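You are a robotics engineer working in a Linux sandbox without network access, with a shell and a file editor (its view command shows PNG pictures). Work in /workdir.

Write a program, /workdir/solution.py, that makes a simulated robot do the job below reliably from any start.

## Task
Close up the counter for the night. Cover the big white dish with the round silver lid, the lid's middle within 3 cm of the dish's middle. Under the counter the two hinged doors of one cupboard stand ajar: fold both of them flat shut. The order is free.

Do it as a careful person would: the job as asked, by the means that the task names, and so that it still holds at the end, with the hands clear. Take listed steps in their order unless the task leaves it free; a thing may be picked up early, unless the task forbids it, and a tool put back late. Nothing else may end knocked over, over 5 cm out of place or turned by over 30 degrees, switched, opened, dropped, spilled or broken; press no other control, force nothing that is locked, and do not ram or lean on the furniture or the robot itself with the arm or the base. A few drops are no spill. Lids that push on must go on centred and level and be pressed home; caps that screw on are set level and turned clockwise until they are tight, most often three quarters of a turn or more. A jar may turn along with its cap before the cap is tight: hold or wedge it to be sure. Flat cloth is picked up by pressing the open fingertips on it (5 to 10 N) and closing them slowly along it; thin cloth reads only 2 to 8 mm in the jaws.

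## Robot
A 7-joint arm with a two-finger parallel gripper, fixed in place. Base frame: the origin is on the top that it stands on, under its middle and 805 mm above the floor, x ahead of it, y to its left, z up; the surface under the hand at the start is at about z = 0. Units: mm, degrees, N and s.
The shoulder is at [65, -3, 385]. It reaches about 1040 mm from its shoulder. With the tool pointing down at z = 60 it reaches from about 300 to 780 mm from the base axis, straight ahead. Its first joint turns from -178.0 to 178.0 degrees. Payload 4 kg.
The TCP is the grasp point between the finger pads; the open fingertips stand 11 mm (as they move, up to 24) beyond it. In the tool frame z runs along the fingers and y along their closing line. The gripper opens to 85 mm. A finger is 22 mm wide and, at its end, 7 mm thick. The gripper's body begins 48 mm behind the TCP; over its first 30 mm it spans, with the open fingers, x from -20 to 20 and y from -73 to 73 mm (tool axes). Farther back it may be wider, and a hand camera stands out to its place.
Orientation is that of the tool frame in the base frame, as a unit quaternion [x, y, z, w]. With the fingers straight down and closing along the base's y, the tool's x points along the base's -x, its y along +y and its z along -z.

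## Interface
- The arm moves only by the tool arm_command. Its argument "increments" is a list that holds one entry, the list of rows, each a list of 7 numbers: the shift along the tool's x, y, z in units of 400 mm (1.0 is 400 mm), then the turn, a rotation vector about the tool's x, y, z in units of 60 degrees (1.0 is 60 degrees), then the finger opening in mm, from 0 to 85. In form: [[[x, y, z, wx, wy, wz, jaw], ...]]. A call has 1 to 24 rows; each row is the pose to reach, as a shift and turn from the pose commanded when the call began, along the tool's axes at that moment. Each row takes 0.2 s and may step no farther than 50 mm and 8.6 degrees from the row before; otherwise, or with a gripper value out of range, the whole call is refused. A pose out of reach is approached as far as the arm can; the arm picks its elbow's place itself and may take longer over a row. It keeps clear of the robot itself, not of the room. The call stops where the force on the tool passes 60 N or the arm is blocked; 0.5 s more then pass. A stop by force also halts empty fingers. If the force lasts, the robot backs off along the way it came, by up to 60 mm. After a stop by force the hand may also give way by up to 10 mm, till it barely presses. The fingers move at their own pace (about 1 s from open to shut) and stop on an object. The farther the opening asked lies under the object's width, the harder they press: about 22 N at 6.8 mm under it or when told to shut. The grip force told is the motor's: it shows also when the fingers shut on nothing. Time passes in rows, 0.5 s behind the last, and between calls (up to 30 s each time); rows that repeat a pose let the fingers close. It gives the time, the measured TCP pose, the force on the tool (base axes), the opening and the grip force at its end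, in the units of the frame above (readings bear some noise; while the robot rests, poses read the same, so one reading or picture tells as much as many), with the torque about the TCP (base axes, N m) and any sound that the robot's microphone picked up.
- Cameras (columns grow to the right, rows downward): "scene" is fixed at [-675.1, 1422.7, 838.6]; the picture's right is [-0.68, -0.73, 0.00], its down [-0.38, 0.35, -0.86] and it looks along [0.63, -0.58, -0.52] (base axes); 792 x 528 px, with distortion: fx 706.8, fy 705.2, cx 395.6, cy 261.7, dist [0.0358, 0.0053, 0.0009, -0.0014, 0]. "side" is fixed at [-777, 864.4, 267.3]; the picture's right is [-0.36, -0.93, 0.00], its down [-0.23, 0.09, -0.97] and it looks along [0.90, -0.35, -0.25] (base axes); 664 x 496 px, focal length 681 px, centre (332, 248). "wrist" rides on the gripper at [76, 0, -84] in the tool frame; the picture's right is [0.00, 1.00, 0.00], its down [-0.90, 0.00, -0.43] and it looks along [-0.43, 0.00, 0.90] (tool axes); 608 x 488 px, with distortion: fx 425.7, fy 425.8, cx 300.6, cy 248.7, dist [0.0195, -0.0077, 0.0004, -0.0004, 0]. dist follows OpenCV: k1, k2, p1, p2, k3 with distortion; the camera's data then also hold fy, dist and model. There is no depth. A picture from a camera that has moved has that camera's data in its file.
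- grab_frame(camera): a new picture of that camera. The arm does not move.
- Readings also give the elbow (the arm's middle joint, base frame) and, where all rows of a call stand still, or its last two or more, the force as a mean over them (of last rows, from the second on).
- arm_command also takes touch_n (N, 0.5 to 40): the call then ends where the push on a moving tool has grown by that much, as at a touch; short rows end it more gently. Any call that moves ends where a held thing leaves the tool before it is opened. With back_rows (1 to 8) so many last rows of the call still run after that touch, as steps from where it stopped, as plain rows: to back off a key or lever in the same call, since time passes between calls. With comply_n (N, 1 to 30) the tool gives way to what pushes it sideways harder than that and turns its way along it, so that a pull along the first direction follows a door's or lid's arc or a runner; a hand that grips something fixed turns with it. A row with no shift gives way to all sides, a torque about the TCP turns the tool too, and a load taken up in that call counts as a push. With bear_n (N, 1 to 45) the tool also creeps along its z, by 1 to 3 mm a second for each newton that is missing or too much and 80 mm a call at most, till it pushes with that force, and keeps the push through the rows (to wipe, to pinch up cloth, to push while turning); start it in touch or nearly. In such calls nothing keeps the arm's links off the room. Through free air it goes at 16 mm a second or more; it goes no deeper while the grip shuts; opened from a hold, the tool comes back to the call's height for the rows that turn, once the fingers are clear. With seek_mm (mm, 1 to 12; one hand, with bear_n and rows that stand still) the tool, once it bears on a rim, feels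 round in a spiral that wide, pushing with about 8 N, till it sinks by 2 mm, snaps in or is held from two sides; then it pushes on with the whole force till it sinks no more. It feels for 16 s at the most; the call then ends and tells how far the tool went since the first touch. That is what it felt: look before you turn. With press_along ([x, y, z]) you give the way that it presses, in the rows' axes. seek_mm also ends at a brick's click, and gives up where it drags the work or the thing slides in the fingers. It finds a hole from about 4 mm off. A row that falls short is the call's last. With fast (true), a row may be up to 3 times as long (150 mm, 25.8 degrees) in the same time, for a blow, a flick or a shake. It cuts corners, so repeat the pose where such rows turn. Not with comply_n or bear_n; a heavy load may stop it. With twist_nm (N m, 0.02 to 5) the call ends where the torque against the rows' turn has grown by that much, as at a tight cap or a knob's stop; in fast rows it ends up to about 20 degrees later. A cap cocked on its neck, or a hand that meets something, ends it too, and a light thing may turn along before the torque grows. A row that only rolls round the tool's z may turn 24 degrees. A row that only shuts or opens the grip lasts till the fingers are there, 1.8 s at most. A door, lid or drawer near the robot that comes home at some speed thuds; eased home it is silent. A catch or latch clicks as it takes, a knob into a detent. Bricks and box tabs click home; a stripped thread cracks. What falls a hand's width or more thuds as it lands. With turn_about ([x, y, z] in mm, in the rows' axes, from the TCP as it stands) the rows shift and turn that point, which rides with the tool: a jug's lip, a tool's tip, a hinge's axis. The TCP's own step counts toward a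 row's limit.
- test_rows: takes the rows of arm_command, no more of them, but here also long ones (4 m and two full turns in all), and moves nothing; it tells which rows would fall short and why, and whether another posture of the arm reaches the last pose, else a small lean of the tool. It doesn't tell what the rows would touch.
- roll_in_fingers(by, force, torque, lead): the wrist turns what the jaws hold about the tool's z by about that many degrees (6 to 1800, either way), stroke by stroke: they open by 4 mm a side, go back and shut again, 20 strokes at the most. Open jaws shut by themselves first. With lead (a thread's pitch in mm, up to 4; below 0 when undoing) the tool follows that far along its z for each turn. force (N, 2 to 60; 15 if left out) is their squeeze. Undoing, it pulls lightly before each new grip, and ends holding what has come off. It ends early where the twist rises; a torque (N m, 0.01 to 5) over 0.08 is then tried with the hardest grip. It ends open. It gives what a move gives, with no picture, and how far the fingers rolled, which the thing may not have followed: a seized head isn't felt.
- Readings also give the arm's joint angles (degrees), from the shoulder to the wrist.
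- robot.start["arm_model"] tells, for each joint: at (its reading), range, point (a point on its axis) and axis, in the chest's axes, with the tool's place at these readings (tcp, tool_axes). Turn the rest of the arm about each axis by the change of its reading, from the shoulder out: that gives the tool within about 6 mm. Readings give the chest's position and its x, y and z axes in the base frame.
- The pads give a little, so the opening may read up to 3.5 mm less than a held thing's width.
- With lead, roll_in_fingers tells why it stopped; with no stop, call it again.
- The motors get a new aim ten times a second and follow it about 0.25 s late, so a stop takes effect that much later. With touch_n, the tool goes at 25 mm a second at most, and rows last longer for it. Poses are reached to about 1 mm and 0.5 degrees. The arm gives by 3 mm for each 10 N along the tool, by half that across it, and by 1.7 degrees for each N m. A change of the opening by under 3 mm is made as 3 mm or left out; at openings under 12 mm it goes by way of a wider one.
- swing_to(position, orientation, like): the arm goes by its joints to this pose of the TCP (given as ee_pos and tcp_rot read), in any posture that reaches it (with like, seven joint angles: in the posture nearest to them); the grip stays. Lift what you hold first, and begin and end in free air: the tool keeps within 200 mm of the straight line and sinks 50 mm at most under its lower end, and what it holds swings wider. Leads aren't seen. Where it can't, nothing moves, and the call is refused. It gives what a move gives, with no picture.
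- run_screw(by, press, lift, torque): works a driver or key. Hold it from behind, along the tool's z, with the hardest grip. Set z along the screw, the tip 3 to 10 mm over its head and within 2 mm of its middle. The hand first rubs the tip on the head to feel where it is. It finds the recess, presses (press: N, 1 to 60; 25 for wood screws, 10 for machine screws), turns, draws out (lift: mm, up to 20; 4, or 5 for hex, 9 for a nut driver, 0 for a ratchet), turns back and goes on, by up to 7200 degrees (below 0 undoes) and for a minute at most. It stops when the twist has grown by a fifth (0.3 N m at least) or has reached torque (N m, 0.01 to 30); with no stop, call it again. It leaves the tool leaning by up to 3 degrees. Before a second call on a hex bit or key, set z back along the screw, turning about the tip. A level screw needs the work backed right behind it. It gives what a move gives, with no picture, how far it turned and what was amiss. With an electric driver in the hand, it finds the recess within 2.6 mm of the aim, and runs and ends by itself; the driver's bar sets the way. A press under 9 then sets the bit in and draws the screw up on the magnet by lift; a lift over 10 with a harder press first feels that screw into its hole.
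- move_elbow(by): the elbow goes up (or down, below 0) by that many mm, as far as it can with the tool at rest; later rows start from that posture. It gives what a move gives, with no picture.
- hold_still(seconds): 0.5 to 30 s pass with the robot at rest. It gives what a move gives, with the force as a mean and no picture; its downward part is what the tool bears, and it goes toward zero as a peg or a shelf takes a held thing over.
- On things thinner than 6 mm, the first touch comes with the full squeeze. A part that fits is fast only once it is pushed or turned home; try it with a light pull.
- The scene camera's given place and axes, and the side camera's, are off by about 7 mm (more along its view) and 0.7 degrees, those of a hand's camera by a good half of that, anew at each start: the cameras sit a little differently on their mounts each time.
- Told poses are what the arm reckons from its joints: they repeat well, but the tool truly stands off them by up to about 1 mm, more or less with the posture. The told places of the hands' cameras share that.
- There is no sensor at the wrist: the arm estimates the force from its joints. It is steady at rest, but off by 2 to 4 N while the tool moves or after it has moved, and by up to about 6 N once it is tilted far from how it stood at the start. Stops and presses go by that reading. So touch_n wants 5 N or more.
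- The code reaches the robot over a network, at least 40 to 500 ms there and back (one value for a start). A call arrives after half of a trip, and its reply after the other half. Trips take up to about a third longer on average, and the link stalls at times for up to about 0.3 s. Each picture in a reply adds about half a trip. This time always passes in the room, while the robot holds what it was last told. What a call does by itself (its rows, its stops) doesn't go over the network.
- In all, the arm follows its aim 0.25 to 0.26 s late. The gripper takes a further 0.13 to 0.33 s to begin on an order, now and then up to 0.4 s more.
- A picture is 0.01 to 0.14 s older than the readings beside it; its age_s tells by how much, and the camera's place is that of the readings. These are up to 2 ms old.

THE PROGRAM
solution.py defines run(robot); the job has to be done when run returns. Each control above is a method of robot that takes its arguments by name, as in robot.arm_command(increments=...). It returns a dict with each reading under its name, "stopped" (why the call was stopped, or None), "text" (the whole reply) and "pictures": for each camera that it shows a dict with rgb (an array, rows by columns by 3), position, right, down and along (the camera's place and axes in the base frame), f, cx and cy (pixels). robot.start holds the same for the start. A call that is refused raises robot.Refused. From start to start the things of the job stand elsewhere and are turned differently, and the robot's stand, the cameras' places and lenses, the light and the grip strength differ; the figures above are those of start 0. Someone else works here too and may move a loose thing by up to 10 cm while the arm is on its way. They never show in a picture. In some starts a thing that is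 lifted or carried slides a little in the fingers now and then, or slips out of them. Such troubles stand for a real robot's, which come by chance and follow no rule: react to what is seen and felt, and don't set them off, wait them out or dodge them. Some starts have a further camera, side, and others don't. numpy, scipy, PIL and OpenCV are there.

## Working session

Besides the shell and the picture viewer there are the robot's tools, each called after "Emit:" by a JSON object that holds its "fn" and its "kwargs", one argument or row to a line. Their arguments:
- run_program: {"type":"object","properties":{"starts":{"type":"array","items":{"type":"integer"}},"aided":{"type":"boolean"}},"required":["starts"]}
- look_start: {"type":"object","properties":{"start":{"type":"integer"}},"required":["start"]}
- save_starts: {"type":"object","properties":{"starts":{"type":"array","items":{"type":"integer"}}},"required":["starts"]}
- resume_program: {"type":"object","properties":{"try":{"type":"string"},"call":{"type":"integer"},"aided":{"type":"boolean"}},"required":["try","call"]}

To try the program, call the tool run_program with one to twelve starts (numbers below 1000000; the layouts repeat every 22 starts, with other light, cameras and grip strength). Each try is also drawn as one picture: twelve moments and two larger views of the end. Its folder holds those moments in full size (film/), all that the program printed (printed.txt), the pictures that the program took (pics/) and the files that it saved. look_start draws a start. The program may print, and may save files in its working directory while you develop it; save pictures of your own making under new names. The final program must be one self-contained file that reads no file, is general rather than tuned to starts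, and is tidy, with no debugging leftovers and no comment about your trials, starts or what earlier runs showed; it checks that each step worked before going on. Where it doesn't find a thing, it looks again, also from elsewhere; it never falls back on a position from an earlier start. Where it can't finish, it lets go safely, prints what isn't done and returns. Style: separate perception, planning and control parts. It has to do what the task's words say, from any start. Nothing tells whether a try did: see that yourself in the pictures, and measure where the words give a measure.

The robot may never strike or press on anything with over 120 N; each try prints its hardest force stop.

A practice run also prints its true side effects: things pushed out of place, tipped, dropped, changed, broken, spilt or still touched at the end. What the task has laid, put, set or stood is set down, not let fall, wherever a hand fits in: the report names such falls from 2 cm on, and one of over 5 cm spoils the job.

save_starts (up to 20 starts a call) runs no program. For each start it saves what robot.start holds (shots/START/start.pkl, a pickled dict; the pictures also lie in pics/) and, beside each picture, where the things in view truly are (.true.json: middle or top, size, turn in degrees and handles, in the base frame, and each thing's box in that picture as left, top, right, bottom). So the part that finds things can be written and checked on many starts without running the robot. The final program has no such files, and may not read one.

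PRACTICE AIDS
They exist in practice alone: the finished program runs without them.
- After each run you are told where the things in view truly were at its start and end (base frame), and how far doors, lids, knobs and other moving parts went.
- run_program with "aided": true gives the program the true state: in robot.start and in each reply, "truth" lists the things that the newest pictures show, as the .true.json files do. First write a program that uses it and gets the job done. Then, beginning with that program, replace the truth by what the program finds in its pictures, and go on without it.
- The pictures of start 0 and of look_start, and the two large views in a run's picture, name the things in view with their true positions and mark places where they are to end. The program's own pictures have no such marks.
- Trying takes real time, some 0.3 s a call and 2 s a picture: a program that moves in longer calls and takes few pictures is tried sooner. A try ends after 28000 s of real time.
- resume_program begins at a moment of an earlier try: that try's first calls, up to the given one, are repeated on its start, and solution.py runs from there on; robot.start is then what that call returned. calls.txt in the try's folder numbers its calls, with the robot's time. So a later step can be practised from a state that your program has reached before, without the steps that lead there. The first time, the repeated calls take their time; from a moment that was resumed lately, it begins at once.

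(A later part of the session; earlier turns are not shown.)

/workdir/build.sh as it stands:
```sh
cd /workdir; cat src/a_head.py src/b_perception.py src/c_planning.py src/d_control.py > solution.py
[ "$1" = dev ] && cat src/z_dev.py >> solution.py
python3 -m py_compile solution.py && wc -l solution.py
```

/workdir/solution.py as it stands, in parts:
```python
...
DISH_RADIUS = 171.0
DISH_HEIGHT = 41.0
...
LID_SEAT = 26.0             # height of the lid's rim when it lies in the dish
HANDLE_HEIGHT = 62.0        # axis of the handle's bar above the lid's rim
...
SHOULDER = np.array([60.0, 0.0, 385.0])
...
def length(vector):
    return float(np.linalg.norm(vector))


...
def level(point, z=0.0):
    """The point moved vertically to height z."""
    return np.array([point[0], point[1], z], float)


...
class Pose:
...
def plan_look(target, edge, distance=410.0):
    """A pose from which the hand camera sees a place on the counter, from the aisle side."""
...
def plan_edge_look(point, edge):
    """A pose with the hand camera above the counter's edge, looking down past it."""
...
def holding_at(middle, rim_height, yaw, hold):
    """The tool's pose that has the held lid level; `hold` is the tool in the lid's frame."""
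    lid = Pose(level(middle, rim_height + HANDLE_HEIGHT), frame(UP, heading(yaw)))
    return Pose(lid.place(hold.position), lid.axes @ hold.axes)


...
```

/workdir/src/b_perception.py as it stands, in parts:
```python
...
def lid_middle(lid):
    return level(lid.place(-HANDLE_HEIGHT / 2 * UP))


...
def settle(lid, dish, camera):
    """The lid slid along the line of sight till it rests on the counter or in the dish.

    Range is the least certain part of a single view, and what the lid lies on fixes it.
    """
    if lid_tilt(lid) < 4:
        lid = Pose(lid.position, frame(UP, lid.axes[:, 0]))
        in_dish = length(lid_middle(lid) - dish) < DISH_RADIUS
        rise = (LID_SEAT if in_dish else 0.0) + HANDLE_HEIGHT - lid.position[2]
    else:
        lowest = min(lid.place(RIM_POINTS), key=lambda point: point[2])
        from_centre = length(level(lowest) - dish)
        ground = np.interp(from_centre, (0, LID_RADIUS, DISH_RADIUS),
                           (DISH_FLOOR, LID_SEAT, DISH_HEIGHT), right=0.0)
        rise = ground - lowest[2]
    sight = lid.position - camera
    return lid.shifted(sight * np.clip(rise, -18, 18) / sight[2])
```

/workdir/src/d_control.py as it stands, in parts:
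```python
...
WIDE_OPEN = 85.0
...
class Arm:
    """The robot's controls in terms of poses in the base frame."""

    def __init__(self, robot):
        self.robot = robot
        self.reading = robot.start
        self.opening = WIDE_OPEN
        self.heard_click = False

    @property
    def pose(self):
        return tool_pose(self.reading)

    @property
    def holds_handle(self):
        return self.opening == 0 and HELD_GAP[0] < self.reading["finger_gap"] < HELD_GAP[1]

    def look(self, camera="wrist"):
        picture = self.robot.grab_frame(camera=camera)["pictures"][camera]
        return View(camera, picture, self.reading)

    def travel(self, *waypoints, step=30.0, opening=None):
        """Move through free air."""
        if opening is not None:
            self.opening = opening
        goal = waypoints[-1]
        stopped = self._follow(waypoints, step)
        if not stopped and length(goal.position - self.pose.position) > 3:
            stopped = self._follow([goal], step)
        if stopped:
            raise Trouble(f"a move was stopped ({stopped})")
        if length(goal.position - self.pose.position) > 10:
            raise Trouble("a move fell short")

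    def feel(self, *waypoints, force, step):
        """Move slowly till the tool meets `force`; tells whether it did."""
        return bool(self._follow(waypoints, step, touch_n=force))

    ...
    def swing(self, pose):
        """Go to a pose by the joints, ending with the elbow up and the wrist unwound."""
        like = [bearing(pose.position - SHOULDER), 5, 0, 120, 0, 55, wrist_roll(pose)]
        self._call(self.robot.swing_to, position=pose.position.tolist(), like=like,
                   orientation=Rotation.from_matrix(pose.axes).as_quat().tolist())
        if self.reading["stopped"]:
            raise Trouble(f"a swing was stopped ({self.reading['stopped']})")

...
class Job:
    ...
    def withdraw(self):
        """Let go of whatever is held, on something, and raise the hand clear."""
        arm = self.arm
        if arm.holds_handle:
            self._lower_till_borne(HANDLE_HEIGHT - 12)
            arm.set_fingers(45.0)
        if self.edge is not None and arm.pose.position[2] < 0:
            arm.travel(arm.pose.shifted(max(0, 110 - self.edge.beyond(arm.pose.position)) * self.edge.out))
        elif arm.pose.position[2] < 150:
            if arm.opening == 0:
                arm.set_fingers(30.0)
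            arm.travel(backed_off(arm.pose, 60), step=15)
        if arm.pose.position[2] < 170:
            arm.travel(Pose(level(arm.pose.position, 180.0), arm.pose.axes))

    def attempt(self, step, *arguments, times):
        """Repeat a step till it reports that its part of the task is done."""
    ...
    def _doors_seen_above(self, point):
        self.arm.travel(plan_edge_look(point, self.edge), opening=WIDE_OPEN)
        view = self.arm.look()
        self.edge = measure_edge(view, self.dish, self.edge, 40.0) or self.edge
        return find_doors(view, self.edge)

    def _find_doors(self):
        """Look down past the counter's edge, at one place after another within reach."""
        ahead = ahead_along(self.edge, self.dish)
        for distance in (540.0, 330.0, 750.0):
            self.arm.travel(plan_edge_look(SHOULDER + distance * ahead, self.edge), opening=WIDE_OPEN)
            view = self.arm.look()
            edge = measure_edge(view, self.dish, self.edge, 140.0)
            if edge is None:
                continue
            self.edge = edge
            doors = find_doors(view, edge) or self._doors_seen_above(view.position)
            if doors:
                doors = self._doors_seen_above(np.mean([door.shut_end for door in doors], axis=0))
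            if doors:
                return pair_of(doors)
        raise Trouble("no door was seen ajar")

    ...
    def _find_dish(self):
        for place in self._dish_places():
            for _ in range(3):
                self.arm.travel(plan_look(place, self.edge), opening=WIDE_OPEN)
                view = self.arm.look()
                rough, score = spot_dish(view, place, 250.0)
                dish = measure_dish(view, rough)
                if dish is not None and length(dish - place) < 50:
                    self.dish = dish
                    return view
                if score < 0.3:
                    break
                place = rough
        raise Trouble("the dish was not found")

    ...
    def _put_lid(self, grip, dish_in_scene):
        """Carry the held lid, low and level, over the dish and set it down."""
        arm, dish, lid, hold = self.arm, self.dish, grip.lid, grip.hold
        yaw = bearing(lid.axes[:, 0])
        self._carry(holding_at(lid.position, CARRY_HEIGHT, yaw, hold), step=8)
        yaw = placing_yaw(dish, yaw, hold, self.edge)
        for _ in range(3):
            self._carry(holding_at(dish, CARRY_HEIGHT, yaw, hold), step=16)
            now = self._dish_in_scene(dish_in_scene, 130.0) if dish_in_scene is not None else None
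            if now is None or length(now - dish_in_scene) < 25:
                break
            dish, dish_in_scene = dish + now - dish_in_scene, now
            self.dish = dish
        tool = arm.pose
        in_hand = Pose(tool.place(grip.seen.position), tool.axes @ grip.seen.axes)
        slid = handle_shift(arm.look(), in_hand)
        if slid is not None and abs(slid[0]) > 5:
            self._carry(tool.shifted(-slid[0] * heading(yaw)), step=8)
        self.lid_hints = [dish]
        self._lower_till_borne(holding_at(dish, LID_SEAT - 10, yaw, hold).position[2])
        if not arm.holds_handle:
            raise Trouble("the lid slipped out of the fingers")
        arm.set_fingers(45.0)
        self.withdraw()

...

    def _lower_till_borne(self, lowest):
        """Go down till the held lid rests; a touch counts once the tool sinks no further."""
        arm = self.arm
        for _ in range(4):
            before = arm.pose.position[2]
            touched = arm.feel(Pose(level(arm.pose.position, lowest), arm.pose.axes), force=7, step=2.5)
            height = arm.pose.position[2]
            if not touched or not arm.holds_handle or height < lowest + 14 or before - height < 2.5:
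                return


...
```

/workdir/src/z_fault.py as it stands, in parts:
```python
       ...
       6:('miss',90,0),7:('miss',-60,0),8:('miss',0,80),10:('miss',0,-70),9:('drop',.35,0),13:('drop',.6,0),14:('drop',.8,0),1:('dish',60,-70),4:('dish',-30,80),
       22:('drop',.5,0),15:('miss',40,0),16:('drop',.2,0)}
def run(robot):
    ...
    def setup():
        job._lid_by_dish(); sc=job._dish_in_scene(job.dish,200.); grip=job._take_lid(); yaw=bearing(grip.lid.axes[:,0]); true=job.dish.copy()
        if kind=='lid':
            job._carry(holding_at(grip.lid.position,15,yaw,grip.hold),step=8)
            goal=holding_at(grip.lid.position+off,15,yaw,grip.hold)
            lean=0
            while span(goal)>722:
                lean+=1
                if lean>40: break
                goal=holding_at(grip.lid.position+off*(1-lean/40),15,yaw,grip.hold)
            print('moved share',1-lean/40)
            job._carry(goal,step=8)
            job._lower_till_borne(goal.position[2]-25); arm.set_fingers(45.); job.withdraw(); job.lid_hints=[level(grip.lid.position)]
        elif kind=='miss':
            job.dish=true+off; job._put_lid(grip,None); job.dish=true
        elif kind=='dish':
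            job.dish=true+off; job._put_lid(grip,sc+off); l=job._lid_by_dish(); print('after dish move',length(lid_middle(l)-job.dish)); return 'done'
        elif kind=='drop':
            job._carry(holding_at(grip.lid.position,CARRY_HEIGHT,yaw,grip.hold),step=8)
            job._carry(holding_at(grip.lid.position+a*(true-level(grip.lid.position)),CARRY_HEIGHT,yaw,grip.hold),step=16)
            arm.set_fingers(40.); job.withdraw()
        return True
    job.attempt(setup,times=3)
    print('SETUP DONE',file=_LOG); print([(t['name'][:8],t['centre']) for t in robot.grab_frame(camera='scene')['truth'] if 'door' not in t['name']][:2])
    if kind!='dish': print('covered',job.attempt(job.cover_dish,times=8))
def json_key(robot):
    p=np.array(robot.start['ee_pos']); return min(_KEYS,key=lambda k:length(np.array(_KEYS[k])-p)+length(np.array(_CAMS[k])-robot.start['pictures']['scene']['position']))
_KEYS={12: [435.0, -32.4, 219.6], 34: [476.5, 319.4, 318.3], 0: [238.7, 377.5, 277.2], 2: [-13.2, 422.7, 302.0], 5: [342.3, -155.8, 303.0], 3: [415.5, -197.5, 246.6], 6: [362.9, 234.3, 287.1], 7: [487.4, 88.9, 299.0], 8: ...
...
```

Emit:
{"fn": "run_program", "kwargs": {
  "starts": [12,34,0,2,5,3],
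  "aided": true
}}

```text
start 12: the program ran to its end; ended at 86 s after 47 calls; force stops 0; side effects: none; picture: runs/012_start12/film.png
truly, at the start (base frame, mm): soup pot lid middle [850.0, -30.0, 34.0], turned 90.0 degrees; serving dish middle [480.0, -25.0, 20.0], turned 79.0 degrees; dish cupboard right door middle [526.0, 186.0, -367.0], turned to 15.0 degrees (shut 0.0, open 100.0); dish cupboard left door middle [934.0, 187.0, -367.0], turned to 15.0 degrees (shut 0.0, open 100.0); steel scourer middle [76.0, -141.0, 7.0], turned 91.0 degrees
truly, at the end (base frame, mm): soup pot lid middle [484.0, -26.0, 61.0], turned 71.0 degrees; serving dish middle [480.0, -25.0, 20.0], turned 79.0 degrees; dish cupboard right door middle [526.0, 186.0, -367.0], turned to 15.0 degrees (shut 0.0, open 100.0); dish cupboard left door middle [934.0, 187.0, -367.0], turned to 15.0 degrees (shut 0.0, open 100.0)
truly, parts that move: dish cupboard right door turns from 0 (shut) to 100 (open) degrees: 15 at the start, 15 to 15 on the way, 15 at the end; dish cupboard left door turns from 0 (shut) to 100 (open) degrees: 15 at the start, 15 to 15 on the way, 15 at the end; order bell knob slides from 0 (shut) to 6 (open) mm: -0 at the start, -0 to -0 on the way, -0 at the end
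scenario 12 lid 100 0
moved share 0.22499999999999998
[('soup pot', [878.0, -29.0, 34.0]), ('serving ', [480.0, -25.0, 20.0])]
The lid lies 3 mm from the dish's middle, tilted by 1 degrees.
covered True

start 34: the program ran to its end; ended at 98 s after 47 calls; force stops 0; side effects: none; picture: runs/012_start34/film.png
truly, at the start (base frame, mm): soup pot lid middle [850.0, -30.0, 34.0], turned 90.0 degrees; serving dish middle [480.0, -25.0, 20.0], turned 79.0 degrees; dish cupboard right door middle [526.0, 186.0, -367.0], turned to 15.0 degrees (shut 0.0, open 100.0); dish cupboard left door middle [934.0, 186.0, -367.0], turned to 15.0 degrees (shut 0.0, open 100.0)
truly, at the end (base frame, mm): soup pot lid middle [485.0, -24.0, 61.0], turned 71.0 degrees; serving dish middle [480.0, -25.0, 20.0], turned 79.0 degrees; dish cupboard right door middle [526.0, 186.0, -367.0], turned to 15.0 degrees (shut 0.0, open 100.0); dish cupboard left door middle [934.0, 186.0, -367.0], turned to 15.0 degrees (shut 0.0, open 100.0)
truly, parts that move: dish cupboard right door turns from 0 (shut) to 100 (open) degrees: 15 at the start, 15 to 15 on the way, 15 at the end; dish cupboard left door turns from 0 (shut) to 100 (open) degrees: 15 at the start, 15 to 15 on the way, 15 at the end; order bell knob slides from 0 (shut) to 6 (open) mm: -0 at the start, -0 to -0 on the way, -0 at the end
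scenario 34 lid 70 -70
moved share 0.32499999999999996
[('soup pot', [878.0, -52.0, 34.0]), ('serving ', [480.0, -25.0, 20.0])]
The lid lies 4 mm from the dish's middle, tilted by 2 degrees.
covered True

start 0: the program ran to its end; ended at 172 s after 99 calls; force stops 0; side effects: none; picture: runs/012_start0/film.png
truly, at the start (base frame, mm): soup pot lid middle [622.0, 580.0, 34.0], turned 135.0 degrees; serving dish middle [357.0, 322.0, 20.0], turned 124.0 degrees; dish cupboard right door middle [240.0, 504.0, -367.0], turned to 15.0 degrees (shut 0.0, open 100.0); dish cupboard left door middle [529.0, 792.0, -367.0], turned to 15.0 degrees (shut 0.0, open 100.0)
truly, at the end (base frame, mm): soup pot lid middle [360.0, 321.0, 61.0], turned 96.0 degrees; serving dish middle [357.0, 322.0, 20.0], turned 124.0 degrees; dish cupboard right door middle [240.0, 504.0, -367.0], turned to 15.0 degrees (shut 0.0, open 100.0); dish cupboard left door middle [529.0, 792.0, -367.0], turned to 15.0 degrees (shut 0.0, open 100.0)
truly, parts that move: dish cupboard right door turns from 0 (shut) to 100 (open) degrees: 15 at the start, 15 to 15 on the way, 15 at the end; dish cupboard left door turns from 0 (shut) to 100 (open) degrees: 15 at the start, 15 to 15 on the way, 15 at the end; order bell knob slides from 0 (shut) to 6 (open) mm: -0 at the start, -0 to -0 on the way, -0 at the end
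scenario 0 lid 100 0
setup: the handle is no longer where it was seen
moved share 0.19999999999999996
[('soup pot', [679.0, 663.0, 34.0]), ('serving ', [357.0, 322.0, 20.0])]
cover_dish: a move was stopped (stopped in row 6: the held thing left the tool; the commanded pose is now the measured one)
cover_dish: a move was stopped (stopped in row 7: the held thing left the tool; the commanded pose is now the measured one)
cover_dish: a move fell short
cover_dish: a move fell short
cover_dish: a move fell short
cover_dish: a move fell short
cover_dish: a move fell short
cover_dish: a move fell short
covered False

start 2: the program ran to its end; ended at 86 s after 49 calls; force stops 0; side effects: none; picture: runs/012_start2/film.png
truly, at the start (base frame, mm): soup pot lid middle [622.0, 580.0, 34.0], turned 135.0 degrees; serving dish middle [357.0, 322.0, 20.0], turned 124.0 degrees; dish cupboard right door middle [240.0, 504.0, -367.0], turned to 15.0 degrees (shut 0.0, open 100.0); dish cupboard left door middle [529.0, 792.0, -367.0], turned to 15.0 degrees (shut 0.0, open 100.0)
truly, at the end (base frame, mm): soup pot lid middle [358.0, 326.0, 61.0], turned 136.0 degrees; serving dish middle [357.0, 322.0, 20.0], turned 124.0 degrees; dish cupboard right door middle [240.0, 504.0, -367.0], turned to 15.0 degrees (shut 0.0, open 100.0); dish cupboard left door middle [529.0, 792.0, -367.0], turned to 15.0 degrees (shut 0.0, open 100.0)
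truly, parts that move: dish cupboard right door turns from 0 (shut) to 100 (open) degrees: 15 at the start, 15 to 15 on the way, 15 at the end; dish cupboard left door turns from 0 (shut) to 100 (open) degrees: 15 at the start, 15 to 15 on the way, 15 at the end; order bell knob slides from 0 (shut) to 6 (open) mm: -0 at the start, -0 to -0 on the way, -0 at the end
scenario 2 lid 0 -100
moved share 1.0
[('soup pot', [695.0, 511.0, 34.0]), ('serving ', [357.0, 322.0, 20.0])]
The lid lies 5 mm from the dish's middle, tilted by 1 degrees.
covered True

start 5: the program ran to its end; ended at 107 s after 49 calls; force stops 0; side effects: none; picture: runs/012_start5/film.png
truly, at the start (base frame, mm): soup pot lid middle [750.0, -30.0, 34.0], turned 90.0 degrees; serving dish middle [380.0, -25.0, 20.0], turned 79.0 degrees; dish cupboard right door middle [426.0, 186.0, -367.0], turned to 15.0 degrees (shut 0.0, open 100.0); dish cupboard left door middle [834.0, 187.0, -367.0], turned to 15.0 degrees (shut 0.0, open 100.0)
truly, at the end (base frame, mm): soup pot lid middle [379.0, -25.0, 61.0], turned 90.0 degrees; serving dish middle [380.0, -25.0, 20.0], turned 79.0 degrees; dish cupboard right door middle [426.0, 186.0, -367.0], turned to 15.0 degrees (shut 0.0, open 100.0); dish cupboard left door middle [834.0, 187.0, -367.0], turned to 15.0 degrees (shut 0.0, open 100.0)
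truly, parts that move: dish cupboard right door turns from 0 (shut) to 100 (open) degrees: 15 at the start, 15 to 15 on the way, 15 at the end; dish cupboard left door turns from 0 (shut) to 100 (open) degrees: 15 at the start, 15 to 15 on the way, 15 at the end; order bell knob slides from 0 (shut) to 6 (open) mm: -0 at the start, -0 to -0 on the way, -0 at the end
scenario 5 lid -55 80
moved share 1.0
[('soup pot', [694.0, 51.0, 34.0]), ('serving ', [380.0, -25.0, 20.0])]
The lid lies 1 mm from the dish's middle, tilted by 1 degrees.
covered True

start 3: the program ran to its end; ended at 101 s after 50 calls; force stops 0; side effects: none; picture: runs/012_start3/film.png
truly, at the start (base frame, mm): soup pot lid middle [800.0, 20.0, 34.0], turned 90.0 degrees; serving dish middle [430.0, 25.0, 20.0], turned 79.0 degrees; dish cupboard right door middle [476.0, 236.0, -367.0], turned to 15.0 degrees (shut 0.0, open 100.0); dish cupboard left door middle [884.0, 237.0, -367.0], turned to 15.0 degrees (shut 0.0, open 100.0); steel scourer middle [191.0, -190.0, 7.0], turned 91.0 degrees
truly, at the end (base frame, mm): soup pot lid middle [433.0, 29.0, 61.0], turned 90.0 degrees; serving dish middle [430.0, 25.0, 20.0], turned 79.0 degrees; dish cupboard right door middle [476.0, 236.0, -367.0], turned to 15.0 degrees (shut 0.0, open 100.0); dish cupboard left door middle [884.0, 237.0, -367.0], turned to 15.0 degrees (shut 0.0, open 100.0)
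truly, parts that move: dish cupboard right door turns from 0 (shut) to 100 (open) degrees: 15 at the start, 15 to 15 on the way, 15 at the end; dish cupboard left door turns from 0 (shut) to 100 (open) degrees: 15 at the start, 15 to 15 on the way, 15 at the end; order bell knob slides from 0 (shut) to 6 (open) mm: -0 at the start, -0 to -0 on the way, -0 at the end
scenario 3 lid 0 100
moved share 1.0
[('soup pot', [802.0, 120.0, 34.0]), ('serving ', [430.0, 25.0, 20.0])]
The lid lies 3 mm from the dish's middle, tilted by 2 degrees.
covered True
```

```bash
cd /workdir && sed -n '/SETUP DONE/,$p' runs/012_start0/log.txt | grep -v "spot_dish\|^look\|measure_dish\|measure_lid None" | cut -c1-150 | head -62
```

```text
SETUP DONE
call  67.5 [304, 371, 328] F [2, 0, 0] gap 84.8 q [53, 23, -4, 93, 2, 64, 77] el [161, 126, 774]   
call  71.6 [537, 615, 308] F [-2, -1, 2] gap 84.8 q [53, 56, -2, 38, 4, 64, 81] el [277, 275, 618]   
    measure_lid ([682.8, 659.6, 53.9], 1.0, 136)
call  75.2 [624, 604, 146] F [-2, -1, 1] gap 39.7 q [46, 63, -1, 66, 5, 9, 84] el [324, 267, 574]   
call 9 78.6 [656, 636, 98] F [-2, 0, 4] gap 39.7 q [46, 74, -2, 50, 6, 14, 85] el [345, 286, 503]   
    handle_shift [-2.5, 1.5]
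call 9 81.3 [675, 658, 65] F [-2, 0, 4] gap 39.7 q [46, 82, -3, 36, 6, 20, 86] el [354, 296, 443]   
    handle_shift [-2.0, 1.5]
call  83.5 [675, 658, 65] F [-1, 0, 3] gap 13.5 q [46, 82, -3, 36, 6, 20, 86] el [354, 296, 443]   
call  85.5 [675, 657, 111] F [-1, 1, 2] gap 0.0 q [46, 77, -4, 39, 7, 22, 86] el [350, 290, 478] stopped in row 6: the held thing left the tool; the c
call  87.5 [675, 658, 111] F [-1, 1, 2] gap 30.0 q [46, 77, -4, 39, 7, 22, 86] el [350, 290, 478]   
call  89.1 [648, 627, 156] F [-1, 0, 2] gap 30.0 q [46, 67, -3, 56, 8, 16, 84] el [334, 272, 552]   
call  90.0 [648, 628, 180] F [-3, 0, 3] gap 30.0 q [45, 65, -3, 55, 8, 18, 84] el [330, 267, 565]   
call  93.9 [305, 370, 329] F [0, 0, 0] gap 84.8 q [52, 23, -7, 93, 3, 64, 76] el [164, 123, 773]   
call  98.1 [541, 621, 302] F [-1, -1, 2] gap 84.8 q [52, 56, -4, 40, 6, 60, 80] el [281, 271, 619]   
    measure_lid ([693.0, 670.0, 53.7], 1.0, 137)
call  101.5 [632, 610, 142] F [-1, 0, 3] gap 38.3 q [47, 64, 0, 68, 9, 1, 81] el [324, 272, 567]   
call 9 104.8 [663, 643, 96] F [-2, -2, 4] gap 38.3 q [46, 75, -2, 51, 10, 8, 82] el [345, 289, 496]   
    handle_shift [-2.5, 1.5]
call 9 107.5 [684, 668, 65] F [-1, 0, 2] gap 38.3 q [46, 83, -5, 36, 10, 14, 84] el [357, 294, 434]   
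    handle_shift [-2.0, 1.5]
call  109.8 [684, 668, 65] F [-1, 1, 2] gap 13.5 q [46, 83, -5, 36, 10, 14, 84] el [357, 294, 433]   
call  111.7 [684, 668, 114] F [0, 0, 3] gap 0.0 q [45, 78, -5, 39, 11, 17, 84] el [354, 289, 471] stopped in row 7: the held thing left the tool; the 
call  113.8 [685, 668, 115] F [0, 0, 3] gap 30.0 q [45, 78, -5, 39, 11, 17, 84] el [354, 289, 471]   
call  115.4 [655, 636, 156] F [-2, 2, 3] gap 30.0 q [45, 67, -3, 57, 11, 10, 81] el [336, 273, 547]   
call  116.4 [654, 636, 179] F [-2, 2, 2] gap 30.0 q [45, 65, -4, 57, 11, 12, 82] el [333, 267, 561]   
call  120.4 [306, 370, 330] F [1, -1, 1] gap 84.8 q [50, 23, -10, 93, 4, 64, 75] el [169, 120, 773]   
call  124.5 [551, 631, 302] F [-2, 1, 1] gap 84.8 q [51, 60, -6, 33, 8, 64, 80] el [291, 280, 598]   
    measure_lid ([700.4, 678.1, 53.9], 1.1, 137)
call  128.3 [636, 615, 138] F [-1, 2, 3] gap 37.5 q [47, 65, 0, 68, 14, -2, 76] el [326, 275, 560]   
call 9 131.6 [670, 652, 96] F [-1, -1, 2] gap 37.5 q [46, 76, -3, 50, 15, 6, 77] el [349, 288, 487]   
    handle_shift [-3.0, 1.5]
call 9 134.2 [693, 675, 64] F [-3, -2, 4] gap 37.5 q [45, 85, -8, 33, 16, 14, 80] el [361, 292, 420]   
    handle_shift [-3.0, 1.5]
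call  136.5 [693, 675, 65] F [-3, -1, 5] gap 13.5 q [45, 85, -7, 33, 16, 14, 80] el [361, 292, 420]   
call  138.7 [694, 676, 128] F [-1, 2, -1] gap 13.5 q [45, 79, -6, 36, 11, 18, 84] el [355, 289, 468]   
call  144.1 [429, 399, 127] F [-1, -1, -1] gap 13.5 q [93, 58, 39, 123, -24, -22, 52] el [45, 360, 602]   
call  146.2 [353, 318, 128] F [0, 0, 1] gap 13.5 q [106, 58, 40, 135, -38, -22, 48] el [-34, 349, 601]   
    handle_shift [1.0, 2.0]
call 7 150.7 [353, 318, 92] F [-2, 0, 3] gap 13.5 q [104, 64, 36, 134, -38, -26, 44] el [-25, 371, 564] stopped in row 17: the force on the tool chang
call  152.7 [353, 318, 92] F [-1, 0, 3] gap 45.1 q [104, 64, 36, 134, -38, -26, 44] el [-24, 371, 564]   
call  155.0 [309, 312, 132] F [1, 0, 1] gap 44.8 q [110, 55, 33, 138, -57, -25, 62] el [-52, 330, 622]   
call  156.0 [309, 313, 180] F [-1, -1, 1] gap 44.8 q [112, 46, 37, 138, -71, -22, 82] el [-47, 284, 676]   
call  162.7 [305, 356, 291] F [0, 0, 1] gap 84.8 q [21, 80, -118, 108, -98, -118, 175] el [451, 133, 465]   OOR
call  163.5 [304, 356, 291] F [2, 0, 2] gap 84.8 q [21, 80, -118, 108, -98, -118, 175] el [450, 135, 466]   OOR
call  164.3 [304, 356, 292] F [0, 1, 0] gap 84.8 q [21, 79, -118, 108, -98, -118, 175] el [450, 135, 468]   OOR
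call  165.2 [303, 356, 292] F [1, 0, 2] gap 84.8 q [21, 80, -118, 108, -98, -118, 175] el [451, 134, 466]   OOR
call  166.0 [302, 356, 293] F [0, 0, 3] gap 84.8 q [21, 79, -118, 108, -98, -117, 175] el [450, 135, 468]   OOR
call  166.9 [302, 356, 293] F [0, 0, 3] gap 84.8 q [21, 79, -118, 108, -98, -117, 175] el [450, 135, 468]   OOR
call  167.7 [300, 356, 294] F [1, 1, 1] gap 84.8 q [21, 79, -119, 108, -99, -117, 175] el [450, 136, 469]   OOR
call  168.5 [300, 356, 294] F [0, 1, 1] gap 84.8 q [21, 79, -119, 108, -99, -117, 175] el [450, 136, 469]   OOR
call  169.4 [299, 356, 295] F [0, 0, 0] gap 84.8 q [21, 79, -119, 108, -99, -117, 175] el [449, 136, 470]   OOR
call  170.2 [299, 356, 295] F [0, 0, 0] gap 84.8 q [21, 79, -119, 107, -99, -117, 175] el [450, 135, 470]   OOR
call  171.0 [297, 356, 296] F [0, 0, 1] gap 84.8 q [21, 79, -119, 107, -99, -117, 175] el [449, 136, 471]   OOR
call  171.8 [297, 356, 297] F [0, 0, 1] gap 84.8 q [21, 79, -119, 107, -99, -117, 175] el [449, 136, 472]   OOR
```

View /workdir/runs/012_start0/film.png

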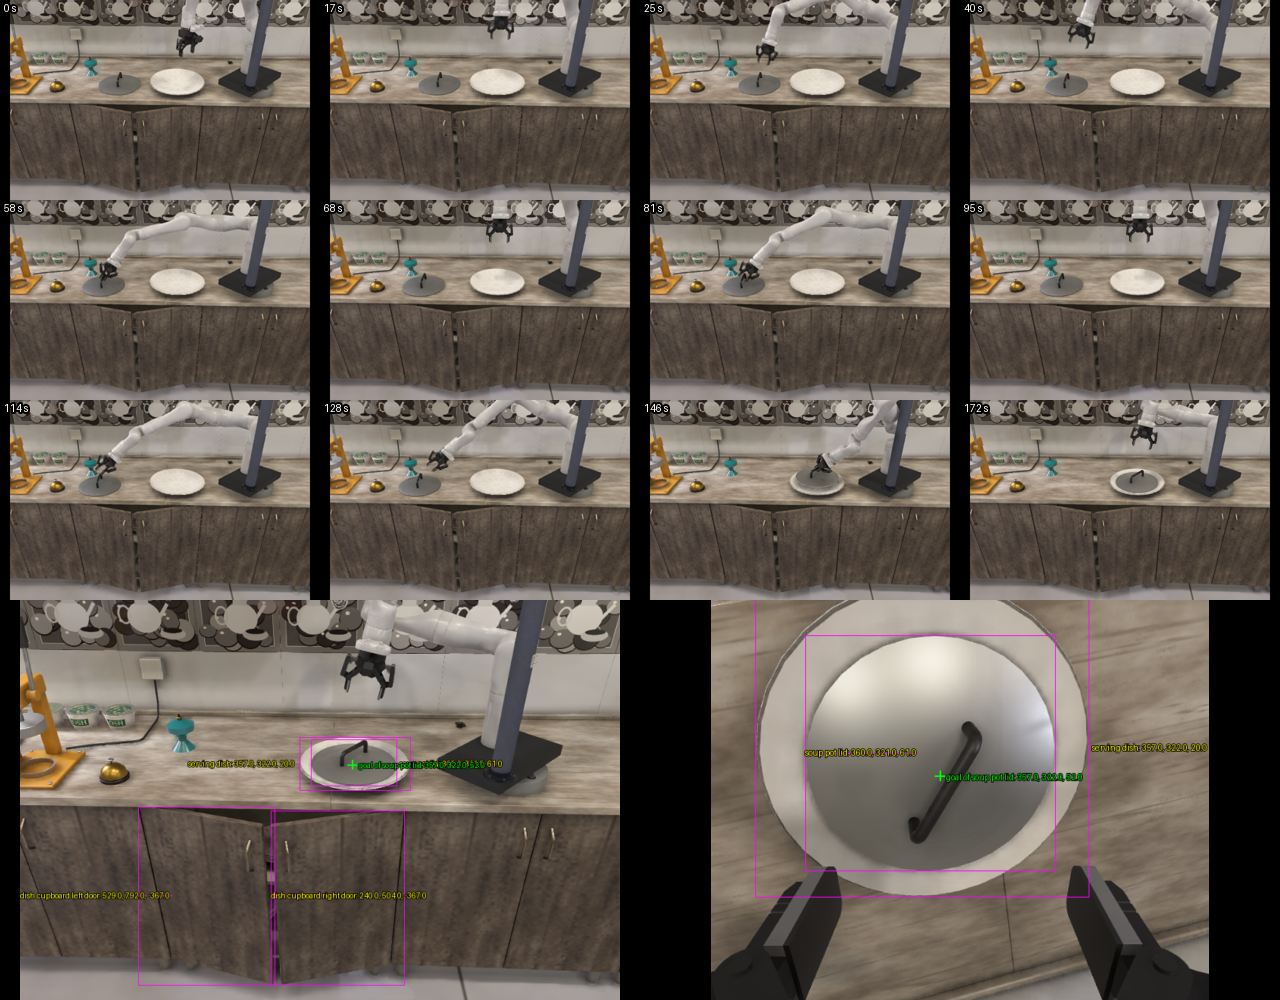

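```bash
cd /workdir && python3 - <<'EOF'
def sub(path, old, new, n=1):
    s=open(path).read(); assert s.count(old)==n,(path,old,s.count(old)); open(path,'w').write(s.replace(old,new))
B,C='src/b_perception.py','src/d_control.py'
sub(C,'''    def look(self, camera="wrist"):
''','''    @property
    def wound_up(self):
        """Whether the wrist is bent back or a link twisted, so that straight moves may jam."""
        joints = self.reading["joint angles"]
        return joints[5] < -5 or max(abs(joints[2]), abs(joints[4])) > 65

    def look_from(self, pose):
        """Bring the empty hand to a pose high above the counter and take a picture."""
        if self.wound_up:
            self.rise_to(210.0)
            self.swing(pose)
        self.travel(pose, opening=WIDE_OPEN)
        return self.look()

    def look(self, camera="wrist"):
''')
sub(C,'''    def feel(self, *waypoints, force, step):
''','''    def rise_to(self, height):
        if self.pose.position[2] < height - 10:
            self.travel(Pose(level(self.pose.position, height), self.pose.axes))

    def feel(self, *waypoints, force, step):
''')
sub(C,'''        if arm.pose.position[2] < 170:
            arm.travel(Pose(level(arm.pose.position, 180.0), arm.pose.axes))
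''','''        arm.rise_to(180.0)
''')
sub(C,'''        self.arm.travel(plan_edge_look(point, self.edge), opening=WIDE_OPEN)
        view = self.arm.look()
''','''        view = self.arm.look_from(plan_edge_look(point, self.edge))
''')
sub(C,'''            self.arm.travel(plan_edge_look(SHOULDER + distance * ahead, self.edge), opening=WIDE_OPEN)
            view = self.arm.look()
''','''            view = self.arm.look_from(plan_edge_look(SHOULDER + distance * ahead, self.edge))
''')
sub(C,'''                self.arm.travel(plan_look(place, self.edge), opening=WIDE_OPEN)
                view = self.arm.look()
''','''                view = self.arm.look_from(plan_look(place, self.edge))
''',2)
sub(C,'''            self._lower_till_borne(HANDLE_HEIGHT - 12)
''','''            self._lower_till_borne(HANDLE_HEIGHT)
''')
sub(C,'''holding_at(dish, LID_SEAT - 10, yaw, hold)''','''holding_at(dish, LID_SEAT, yaw, hold)''')
sub(C,'''    def _lower_till_borne(self, lowest):
        """Go down till the held lid rests; a touch counts once the tool sinks no further."""
        arm = self.arm
        for _ in range(4):
            before = arm.pose.position[2]
            touched = arm.feel(Pose(level(arm.pose.position, lowest), arm.pose.axes), force=7, step=2.5)
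            height = arm.pose.position[2]
            if not touched or not arm.holds_handle or height < lowest + 14 or before - height < 2.5:
                return
''','''    def _lower_till_borne(self, expected):
        """Go down till the held lid rests; a touch above the expected height must repeat."""
        arm = self.arm
        below = Pose(level(arm.pose.position, expected - 20), arm.pose.axes)
        for _ in range(4):
            before = arm.pose.position[2]
            touched = arm.feel(below, force=7, step=2.5)
            height = arm.pose.position[2]
            if not (touched and arm.holds_handle) or height < expected + 4 or before - height < 2.5:
                return
''')
sub(B,'''        in_dish = length(lid_middle(lid) - dish) < DISH_RADIUS
        rise = (LID_SEAT if in_dish else 0.0) + HANDLE_HEIGHT - lid.position[2]
''','''        ground = np.interp(length(lid_middle(lid) - dish), (0, 60, DISH_RADIUS + 20),
                           (LID_SEAT, DISH_HEIGHT, DISH_HEIGHT), right=0.0)
        rise = ground + HANDLE_HEIGHT - lid.position[2]
''')
sub(B,"till it rests on the counter or in the dish","till it rests on the counter or on the dish")
# fault build: carry the far lid out in two grips so that it really gets 100 mm further
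F='src/z_fault.py'
sub(F,"job._lower_till_borne(goal.position[2]-25)","job._lower_till_borne(goal.position[2]-15)")
sub(F,"    job.attempt(setup,times=3)\n","""    job.attempt(setup,times=3)
    if kind=='lid' and a>0:
        for _ in range(3):
            if length(level([t for t in robot.grab_frame(camera='scene')['truth'] if 'lid' in t['name']][0]['centre']))<935: job.attempt(setup,times=3)
""")
sub(F,"22:('drop',.5,0)","22:('lid',80,-50)")
EOF
bash build.sh dev && cat src/z_fault.py >> solution.py && python3 -m py_compile solution.py
```

```text
1115 solution.py
```

Emit:
{"fn": "run_program", "kwargs": {
  "starts": [0,12,34,22,13],
  "aided": true
}}

```text
start 0: the program ran to its end; ended at 183 s after 104 calls; force stops 0; side effects: none; picture: runs/013_start0/film.png
truly, at the start (base frame, mm): soup pot lid middle [622.0, 580.0, 34.0], turned 135.0 degrees; serving dish middle [357.0, 322.0, 20.0], turned 124.0 degrees; dish cupboard right door middle [240.0, 504.0, -367.0], turned to 15.0 degrees (shut 0.0, open 100.0); dish cupboard left door middle [529.0, 792.0, -367.0], turned to 15.0 degrees (shut 0.0, open 100.0)
truly, at the end (base frame, mm): soup pot lid middle [367.0, 324.0, 62.0], turned 98.0 degrees; serving dish middle [357.0, 322.0, 20.0], turned 124.0 degrees; dish cupboard right door middle [240.0, 504.0, -367.0], turned to 15.0 degrees (shut 0.0, open 100.0); dish cupboard left door middle [529.0, 792.0, -367.0], turned to 15.0 degrees (shut 0.0, open 100.0)
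truly, parts that move: dish cupboard right door turns from 0 (shut) to 100 (open) degrees: 15 at the start, 15 to 15 on the way, 15 at the end; dish cupboard left door turns from 0 (shut) to 100 (open) degrees: 15 at the start, 15 to 15 on the way, 15 at the end; order bell knob slides from 0 (shut) to 6 (open) mm: -0 at the start, -0 to -0 on the way, -0 at the end
scenario 0 lid 100 0
moved share 0.22499999999999998
moved share 0.19999999999999996
moved share 0.19999999999999996
moved share 0.19999999999999996
[('soup pot', [681.0, 639.0, 34.0]), ('serving ', [357.0, 322.0, 20.0])]
The lid lies 11 mm from the dish's middle, tilted by 2 degrees.
covered True

start 12: the program ran to its end; ended at 200 s after 114 calls; force stops 0; side effects: none; picture: runs/013_start12/film.png
truly, at the start (base frame, mm): soup pot lid middle [850.0, -30.0, 34.0], turned 90.0 degrees; serving dish middle [480.0, -25.0, 20.0], turned 79.0 degrees; dish cupboard right door middle [526.0, 186.0, -367.0], turned to 15.0 degrees (shut 0.0, open 100.0); dish cupboard left door middle [934.0, 187.0, -367.0], turned to 15.0 degrees (shut 0.0, open 100.0); steel scourer middle [76.0, -141.0, 7.0], turned 91.0 degrees
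truly, at the end (base frame, mm): soup pot lid middle [487.0, -24.0, 62.0], turned 64.0 degrees; serving dish middle [480.0, -25.0, 20.0], turned 79.0 degrees; dish cupboard right door middle [526.0, 186.0, -367.0], turned to 15.0 degrees (shut 0.0, open 100.0); dish cupboard left door middle [934.0, 187.0, -367.0], turned to 15.0 degrees (shut 0.0, open 100.0)
truly, parts that move: dish cupboard right door turns from 0 (shut) to 100 (open) degrees: 15 at the start, 15 to 15 on the way, 15 at the end; dish cupboard left door turns from 0 (shut) to 100 (open) degrees: 15 at the start, 15 to 15 on the way, 15 at the end; order bell knob slides from 0 (shut) to 6 (open) mm: -0 at the start, -0 to -0 on the way, -0 at the end
scenario 12 lid 100 0
moved share 0.22499999999999998
moved share 0.25
setup: the handle is no longer where it was seen
moved share 0.25
moved share 0.25
[('soup pot', [915.0, -113.0, 34.0]), ('serving ', [480.0, -25.0, 20.0])]
The lid lies 7 mm from the dish's middle, tilted by 2 degrees.
covered True

start 34: the program ran to its end; ended at 211 s after 103 calls; force stops 0; side effects: none; picture: runs/013_start34/film.png
truly, at the start (base frame, mm): soup pot lid middle [850.0, -30.0, 34.0], turned 90.0 degrees; serving dish middle [480.0, -25.0, 20.0], turned 79.0 degrees; dish cupboard right door middle [526.0, 186.0, -367.0], turned to 15.0 degrees (shut 0.0, open 100.0); dish cupboard left door middle [934.0, 186.0, -367.0], turned to 15.0 degrees (shut 0.0, open 100.0)
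truly, at the end (base frame, mm): soup pot lid middle [486.0, -24.0, 62.0], turned 52.0 degrees; serving dish middle [480.0, -25.0, 20.0], turned 79.0 degrees; dish cupboard right door middle [526.0, 186.0, -367.0], turned to 15.0 degrees (shut 0.0, open 100.0); dish cupboard left door middle [934.0, 186.0, -367.0], turned to 15.0 degrees (shut 0.0, open 100.0)
truly, parts that move: dish cupboard right door turns from 0 (shut) to 100 (open) degrees: 15 at the start, 15 to 15 on the way, 15 at the end; dish cupboard left door turns from 0 (shut) to 100 (open) degrees: 15 at the start, 15 to 15 on the way, 15 at the end; order bell knob slides from 0 (shut) to 6 (open) mm: -0 at the start, -0 to -0 on the way, -0 at the end
scenario 34 lid 70 -70
moved share 0.32499999999999996
moved share 0.35
moved share 0.275
moved share 0.275
[('soup pot', [937.0, -107.0, 34.0]), ('serving ', [480.0, -25.0, 20.0])]
The lid lies 5 mm from the dish's middle, tilted by 2 degrees.
covered True

start 22: the program ran to its end; ended at 197 s after 105 calls; force stops 0; side effects: none; picture: runs/013_start22/film.png
truly, at the start (base frame, mm): soup pot lid middle [622.0, 580.0, 34.0], turned 135.0 degrees; serving dish middle [357.0, 322.0, 20.0], turned 124.0 degrees; dish cupboard right door middle [240.0, 504.0, -367.0], turned to 15.0 degrees (shut 0.0, open 100.0); dish cupboard left door middle [529.0, 792.0, -367.0], turned to 15.0 degrees (shut 0.0, open 100.0)
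truly, at the end (base frame, mm): soup pot lid middle [358.0, 323.0, 61.0], turned 98.0 degrees; serving dish middle [357.0, 322.0, 20.0], turned 124.0 degrees; dish cupboard right door middle [240.0, 504.0, -367.0], turned to 15.0 degrees (shut 0.0, open 100.0); dish cupboard left door middle [529.0, 792.0, -367.0], turned to 15.0 degrees (shut 0.0, open 100.0)
truly, parts that move: dish cupboard right door turns from 0 (shut) to 100 (open) degrees: 15 at the start, 15 to 15 on the way, 15 at the end; dish cupboard left door turns from 0 (shut) to 100 (open) degrees: 15 at the start, 15 to 15 on the way, 15 at the end; order bell knob slides from 0 (shut) to 6 (open) mm: -0 at the start, -0 to -0 on the way, -0 at the end
scenario 22 lid 80 -50
moved share 0.275
moved share 0.30000000000000004
moved share 0.30000000000000004
moved share 0.25
[('soup pot', [723.0, 614.0, 34.0]), ('serving ', [357.0, 322.0, 20.0])]
The lid lies 1 mm from the dish's middle, tilted by 1 degrees.
covered True

start 13: the program ran to its end; ended at 82 s after 44 calls; force stops 0; side effects: none; picture: runs/013_start13/film.png
truly, at the start (base frame, mm): soup pot lid middle [800.0, -30.0, 34.0], turned 90.0 degrees; serving dish middle [430.0, -25.0, 20.0], turned 79.0 degrees; dish cupboard right door middle [476.0, 186.0, -367.0], turned to 15.0 degrees (shut 0.0, open 100.0); dish cupboard left door middle [884.0, 186.0, -367.0], turned to 15.0 degrees (shut 0.0, open 100.0)
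truly, at the end (base frame, mm): soup pot lid middle [437.0, -25.0, 62.0], turned 90.0 degrees; serving dish middle [430.0, -25.0, 20.0], turned 79.0 degrees; dish cupboard right door middle [476.0, 186.0, -367.0], turned to 15.0 degrees (shut 0.0, open 100.0); dish cupboard left door middle [884.0, 186.0, -367.0], turned to 15.0 degrees (shut 0.0, open 100.0)
truly, parts that move: dish cupboard right door turns from 0 (shut) to 100 (open) degrees: 15 at the start, 15 to 15 on the way, 15 at the end; dish cupboard left door turns from 0 (shut) to 100 (open) degrees: 15 at the start, 15 to 15 on the way, 15 at the end; order bell knob slides from 0 (shut) to 6 (open) mm: -0 at the start, -0 to -0 on the way, -0 at the end
scenario 13 drop 0.6 0
[('soup pot', [583.0, -27.0, 75.0]), ('serving ', [430.0, -25.0, 20.0])]
The lid lies 6 mm from the dish's middle, tilted by 2 degrees.
covered True
```

```bash
cd /workdir && for s in 0 12 34; do echo "== $s"; grep "^call" runs/013_start$s/log.txt | tail -9 | cut -c1-118; done; grep -c OOR runs/013_*/log.txt
```

```text
== 0
call  163.1 [354, 320, 128] F [1, 0, -1] gap 14.0 q [100, 52, 42, 132, -20, -10, 43] el [6, 328, 642]   
call 7 166.8 [354, 320, 102] F [-1, -1, 2] gap 14.0 q [98, 55, 38, 132, -22, -15, 42] el [19, 346, 620] stopped in row
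call 7 168.0 [354, 320, 102] F [0, -2, 1] gap 14.0 q [98, 56, 38, 132, -22, -14, 42] el [16, 347, 619] stopped in row 
call  170.0 [354, 320, 101] F [-1, -1, 2] gap 45.1 q [98, 56, 38, 132, -23, -14, 42] el [16, 347, 619]   
call  171.5 [317, 317, 149] F [0, 0, 1] gap 45.1 q [110, 49, 47, 135, -25, -6, 44] el [-45, 305, 655]   
call  175.0 [317, 317, 180] F [0, 0, 0] gap 45.1 q [93, 36, 21, 134, -88, -24, 112] el [52, 247, 725]   
call  175.9 [317, 316, 210] F [-2, -2, 2] gap 45.1 q [89, 30, 15, 133, -99, -29, 125] el [71, 209, 750]   
call  181.8 [305, 371, 328] F [-1, 0, 0] gap 45.1 q [66, 22, 14, 94, -6, 64, 85] el [129, 146, 773]   
call  183.2 [305, 370, 329] F [0, 0, 0] gap 85.3 q [67, 22, 14, 94, -6, 65, 84] el [130, 147, 773]   
== 12
call  178.5 [919, -120, 64] F [1, 0, -1] gap 13.6 q [-11, 81, -11, 32, 16, 35, 93] el [468, -83, 449]   
call  181.5 [919, -120, 128] F [-1, 1, -3] gap 13.6 q [-11, 76, -12, 34, 16, 40, 94] el [459, -84, 490]   
call  187.7 [544, -42, 125] F [0, 0, -2] gap 13.6 q [32, 47, 33, 126, 3, -11, 51] el [325, 156, 671]   
call  189.0 [482, -29, 127] F [1, -2, -1] gap 13.6 q [39, 45, 35, 135, -6, -14, 52] el [299, 182, 680]   
call 7 193.4 [482, -29, 89] F [0, -2, -2] gap 13.6 q [36, 52, 31, 135, -7, -20, 49] el [332, 191, 642] stopped in row 
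call  195.4 [482, -29, 89] F [0, -2, 0] gap 45.6 q [36, 52, 31, 135, -7, -20, 49] el [333, 191, 642]   
call  196.7 [457, -9, 140] F [2, -2, 0] gap 45.6 q [46, 43, 38, 138, -8, -13, 51] el [267, 201, 691]   
call  197.7 [457, -10, 180] F [2, 0, 0] gap 45.6 q [51, 36, 45, 138, -8, -4, 54] el [224, 190, 723]   
call  199.8 [481, 42, 329] F [0, 0, 0] gap 85.2 q [24, 20, 24, 98, -9, 64, 94] el [199, 54, 778]   
== 34
call  185.7 [939, -111, 64] F [0, -2, -6] gap 13.7 q [-10, 82, -10, 35, 16, 26, 90] el [469, -75, 447]   
call  188.1 [938, -110, 127] F [-2, -1, -5] gap 13.7 q [-10, 76, -10, 37, 15, 30, 91] el [460, -77, 491]   
call  194.4 [574, -42, 125] F [-1, 0, -3] gap 13.7 q [39, 52, 39, 122, -10, -10, 50] el [326, 206, 638]   
call  196.4 [481, -24, 127] F [0, -1, -2] gap 13.7 q [52, 53, 44, 133, -18, -9, 43] el [271, 263, 637]   
call 7 201.9 [481, -24, 89] F [-1, 0, -3] gap 13.7 q [50, 58, 38, 133, -19, -15, 40] el [299, 270, 602] stopped in row
call  204.1 [482, -25, 89] F [-1, -1, 0] gap 44.8 q [49, 58, 38, 132, -19, -14, 40] el [300, 267, 604]   
call  205.8 [456, 3, 136] F [0, -2, -1] gap 44.8 q [61, 52, 46, 135, -21, -6, 41] el [230, 286, 643]   
call  207.1 [456, 3, 181] F [-1, 0, -1] gap 44.8 q [66, 46, 56, 135, -18, 2, 44] el [190, 275, 675]   
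call  210.1 [484, 49, 328] F [0, 0, 0] gap 84.7 q [31, 22, 34, 98, -13, 64, 97] el [200, 77, 774]   
runs/013_start0/log.txt:0
runs/013_start12/log.txt:0
runs/013_start13/log.txt:0
runs/013_start22/log.txt:0
runs/013_start34/log.txt:0
```

```bash
cd /workdir && sed -i 's/return joints\[5\] < -5 or/return joints[5] < 5 or/; s/Whether the wrist is bent back or a link twisted, so that straight moves may jam./Whether the wrist is straight, bent back or twisted, so that straight moves may jam./' src/d_control.py && cat > src/z_blind.py <<'EOF'


_sd=spot_dish; _cnt=[0]
def spot_dish(view,*a,**k):
    r=_sd(view,*a,**k)
    wrist=view.position[2]<700 and length(view.position[:2])<950 and view.picture['rgb'].shape[1]==608
    return r if wrist else (r[0],0.0)
def spot_lid(view,*a,**k): return level((0,0)),0.0
EOF
bash build.sh dev && cat src/z_blind.py >> solution.py && python3 -m py_compile solution.py
```

```text
1115 solution.py
```

Emit:
{"fn": "run_program", "kwargs": {
  "starts": [2,10,3],
  "aided": true
}}

```text
start 2: the program ran to its end; ended at 11 s after 12 calls; force stops 0; side effects: none; picture: runs/014_start2/film.png
truly, at the start (base frame, mm): soup pot lid middle [622.0, 580.0, 34.0], turned 135.0 degrees; serving dish middle [357.0, 322.0, 20.0], turned 124.0 degrees; dish cupboard right door middle [240.0, 504.0, -367.0], turned to 15.0 degrees (shut 0.0, open 100.0); dish cupboard left door middle [529.0, 792.0, -367.0], turned to 15.0 degrees (shut 0.0, open 100.0)
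truly, at the end (base frame, mm): soup pot lid middle [622.0, 580.0, 34.0], turned 135.0 degrees; serving dish middle [357.0, 322.0, 20.0], turned 124.0 degrees; dish cupboard right door middle [240.0, 504.0, -367.0], turned to 15.0 degrees (shut 0.0, open 100.0); dish cupboard left door middle [529.0, 792.0, -367.0], turned to 15.0 degrees (shut 0.0, open 100.0)
truly, parts that move: dish cupboard right door turns from 0 (shut) to 100 (open) degrees: 15 at the start, 15 to 15 on the way, 15 at the end; dish cupboard left door turns from 0 (shut) to 100 (open) degrees: 15 at the start, 15 to 15 on the way, 15 at the end
survey: a move was refused (it found no way there; nothing moved)
survey: a move was refused (it found no way there; nothing moved)
Not done: the doors are not both shut.
Not done: the lid is not centred on the dish.

start 10: the program ran to its end; ended at 4 s after 4 calls; force stops 0; side effects: none; picture: runs/014_start10/film.png
truly, at the start (base frame, mm): soup pot lid middle [474.0, -516.0, 34.0], turned 45.0 degrees; serving dish middle [216.0, -251.0, 20.0], turned 34.0 degrees; dish cupboard right door middle [398.0, -134.0, -367.0], turned to 15.0 degrees (shut 0.0, open 100.0); dish cupboard left door middle [686.0, -423.0, -367.0], turned to 15.0 degrees (shut 0.0, open 100.0)
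truly, at the end (base frame, mm): soup pot lid middle [474.0, -516.0, 34.0], turned 45.0 degrees; serving dish middle [216.0, -251.0, 20.0], turned 34.0 degrees; dish cupboard right door middle [398.0, -134.0, -367.0], turned to 15.0 degrees (shut 0.0, open 100.0); dish cupboard left door middle [686.0, -423.0, -367.0], turned to 15.0 degrees (shut 0.0, open 100.0)
truly, parts that move: dish cupboard right door turns from 0 (shut) to 100 (open) degrees: 15 at the start, 15 to 15 on the way, 15 at the end; dish cupboard left door turns from 0 (shut) to 100 (open) degrees: 15 at the start, 15 to 15 on the way, 15 at the end
survey: a move was refused (it found no way there; nothing moved)
survey: a move was refused (it found no way there; nothing moved)
Not done: the doors are not both shut.
Not done: the lid is not centred on the dish.

start 3: the program ran to its end; ended at 3 s after 4 calls; force stops 0; side effects: none; picture: runs/014_start3/film.png
truly, at the start (base frame, mm): soup pot lid middle [800.0, 20.0, 34.0], turned 90.0 degrees; serving dish middle [430.0, 25.0, 20.0], turned 79.0 degrees; dish cupboard right door middle [476.0, 236.0, -367.0], turned to 15.0 degrees (shut 0.0, open 100.0); dish cupboard left door middle [884.0, 237.0, -367.0], turned to 15.0 degrees (shut 0.0, open 100.0); steel scourer middle [191.0, -190.0, 7.0], turned 91.0 degrees
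truly, at the end (base frame, mm): soup pot lid middle [800.0, 20.0, 34.0], turned 90.0 degrees; serving dish middle [430.0, 25.0, 20.0], turned 79.0 degrees; dish cupboard right door middle [476.0, 236.0, -367.0], turned to 15.0 degrees (shut 0.0, open 100.0); dish cupboard left door middle [884.0, 237.0, -367.0], turned to 15.0 degrees (shut 0.0, open 100.0); steel scourer middle [191.0, -190.0, 7.0], turned 91.0 degrees
truly, parts that move: dish cupboard right door turns from 0 (shut) to 100 (open) degrees: 15 at the start, 15 to 15 on the way, 15 at the end; dish cupboard left door turns from 0 (shut) to 100 (open) degrees: 15 at the start, 15 to 15 on the way, 15 at the end
survey: a move was refused (it found no way there; nothing moved)
survey: a move was refused (it found no way there; nothing moved)
Not done: the doors are not both shut.
Not done: the lid is not centred on the dish.
```

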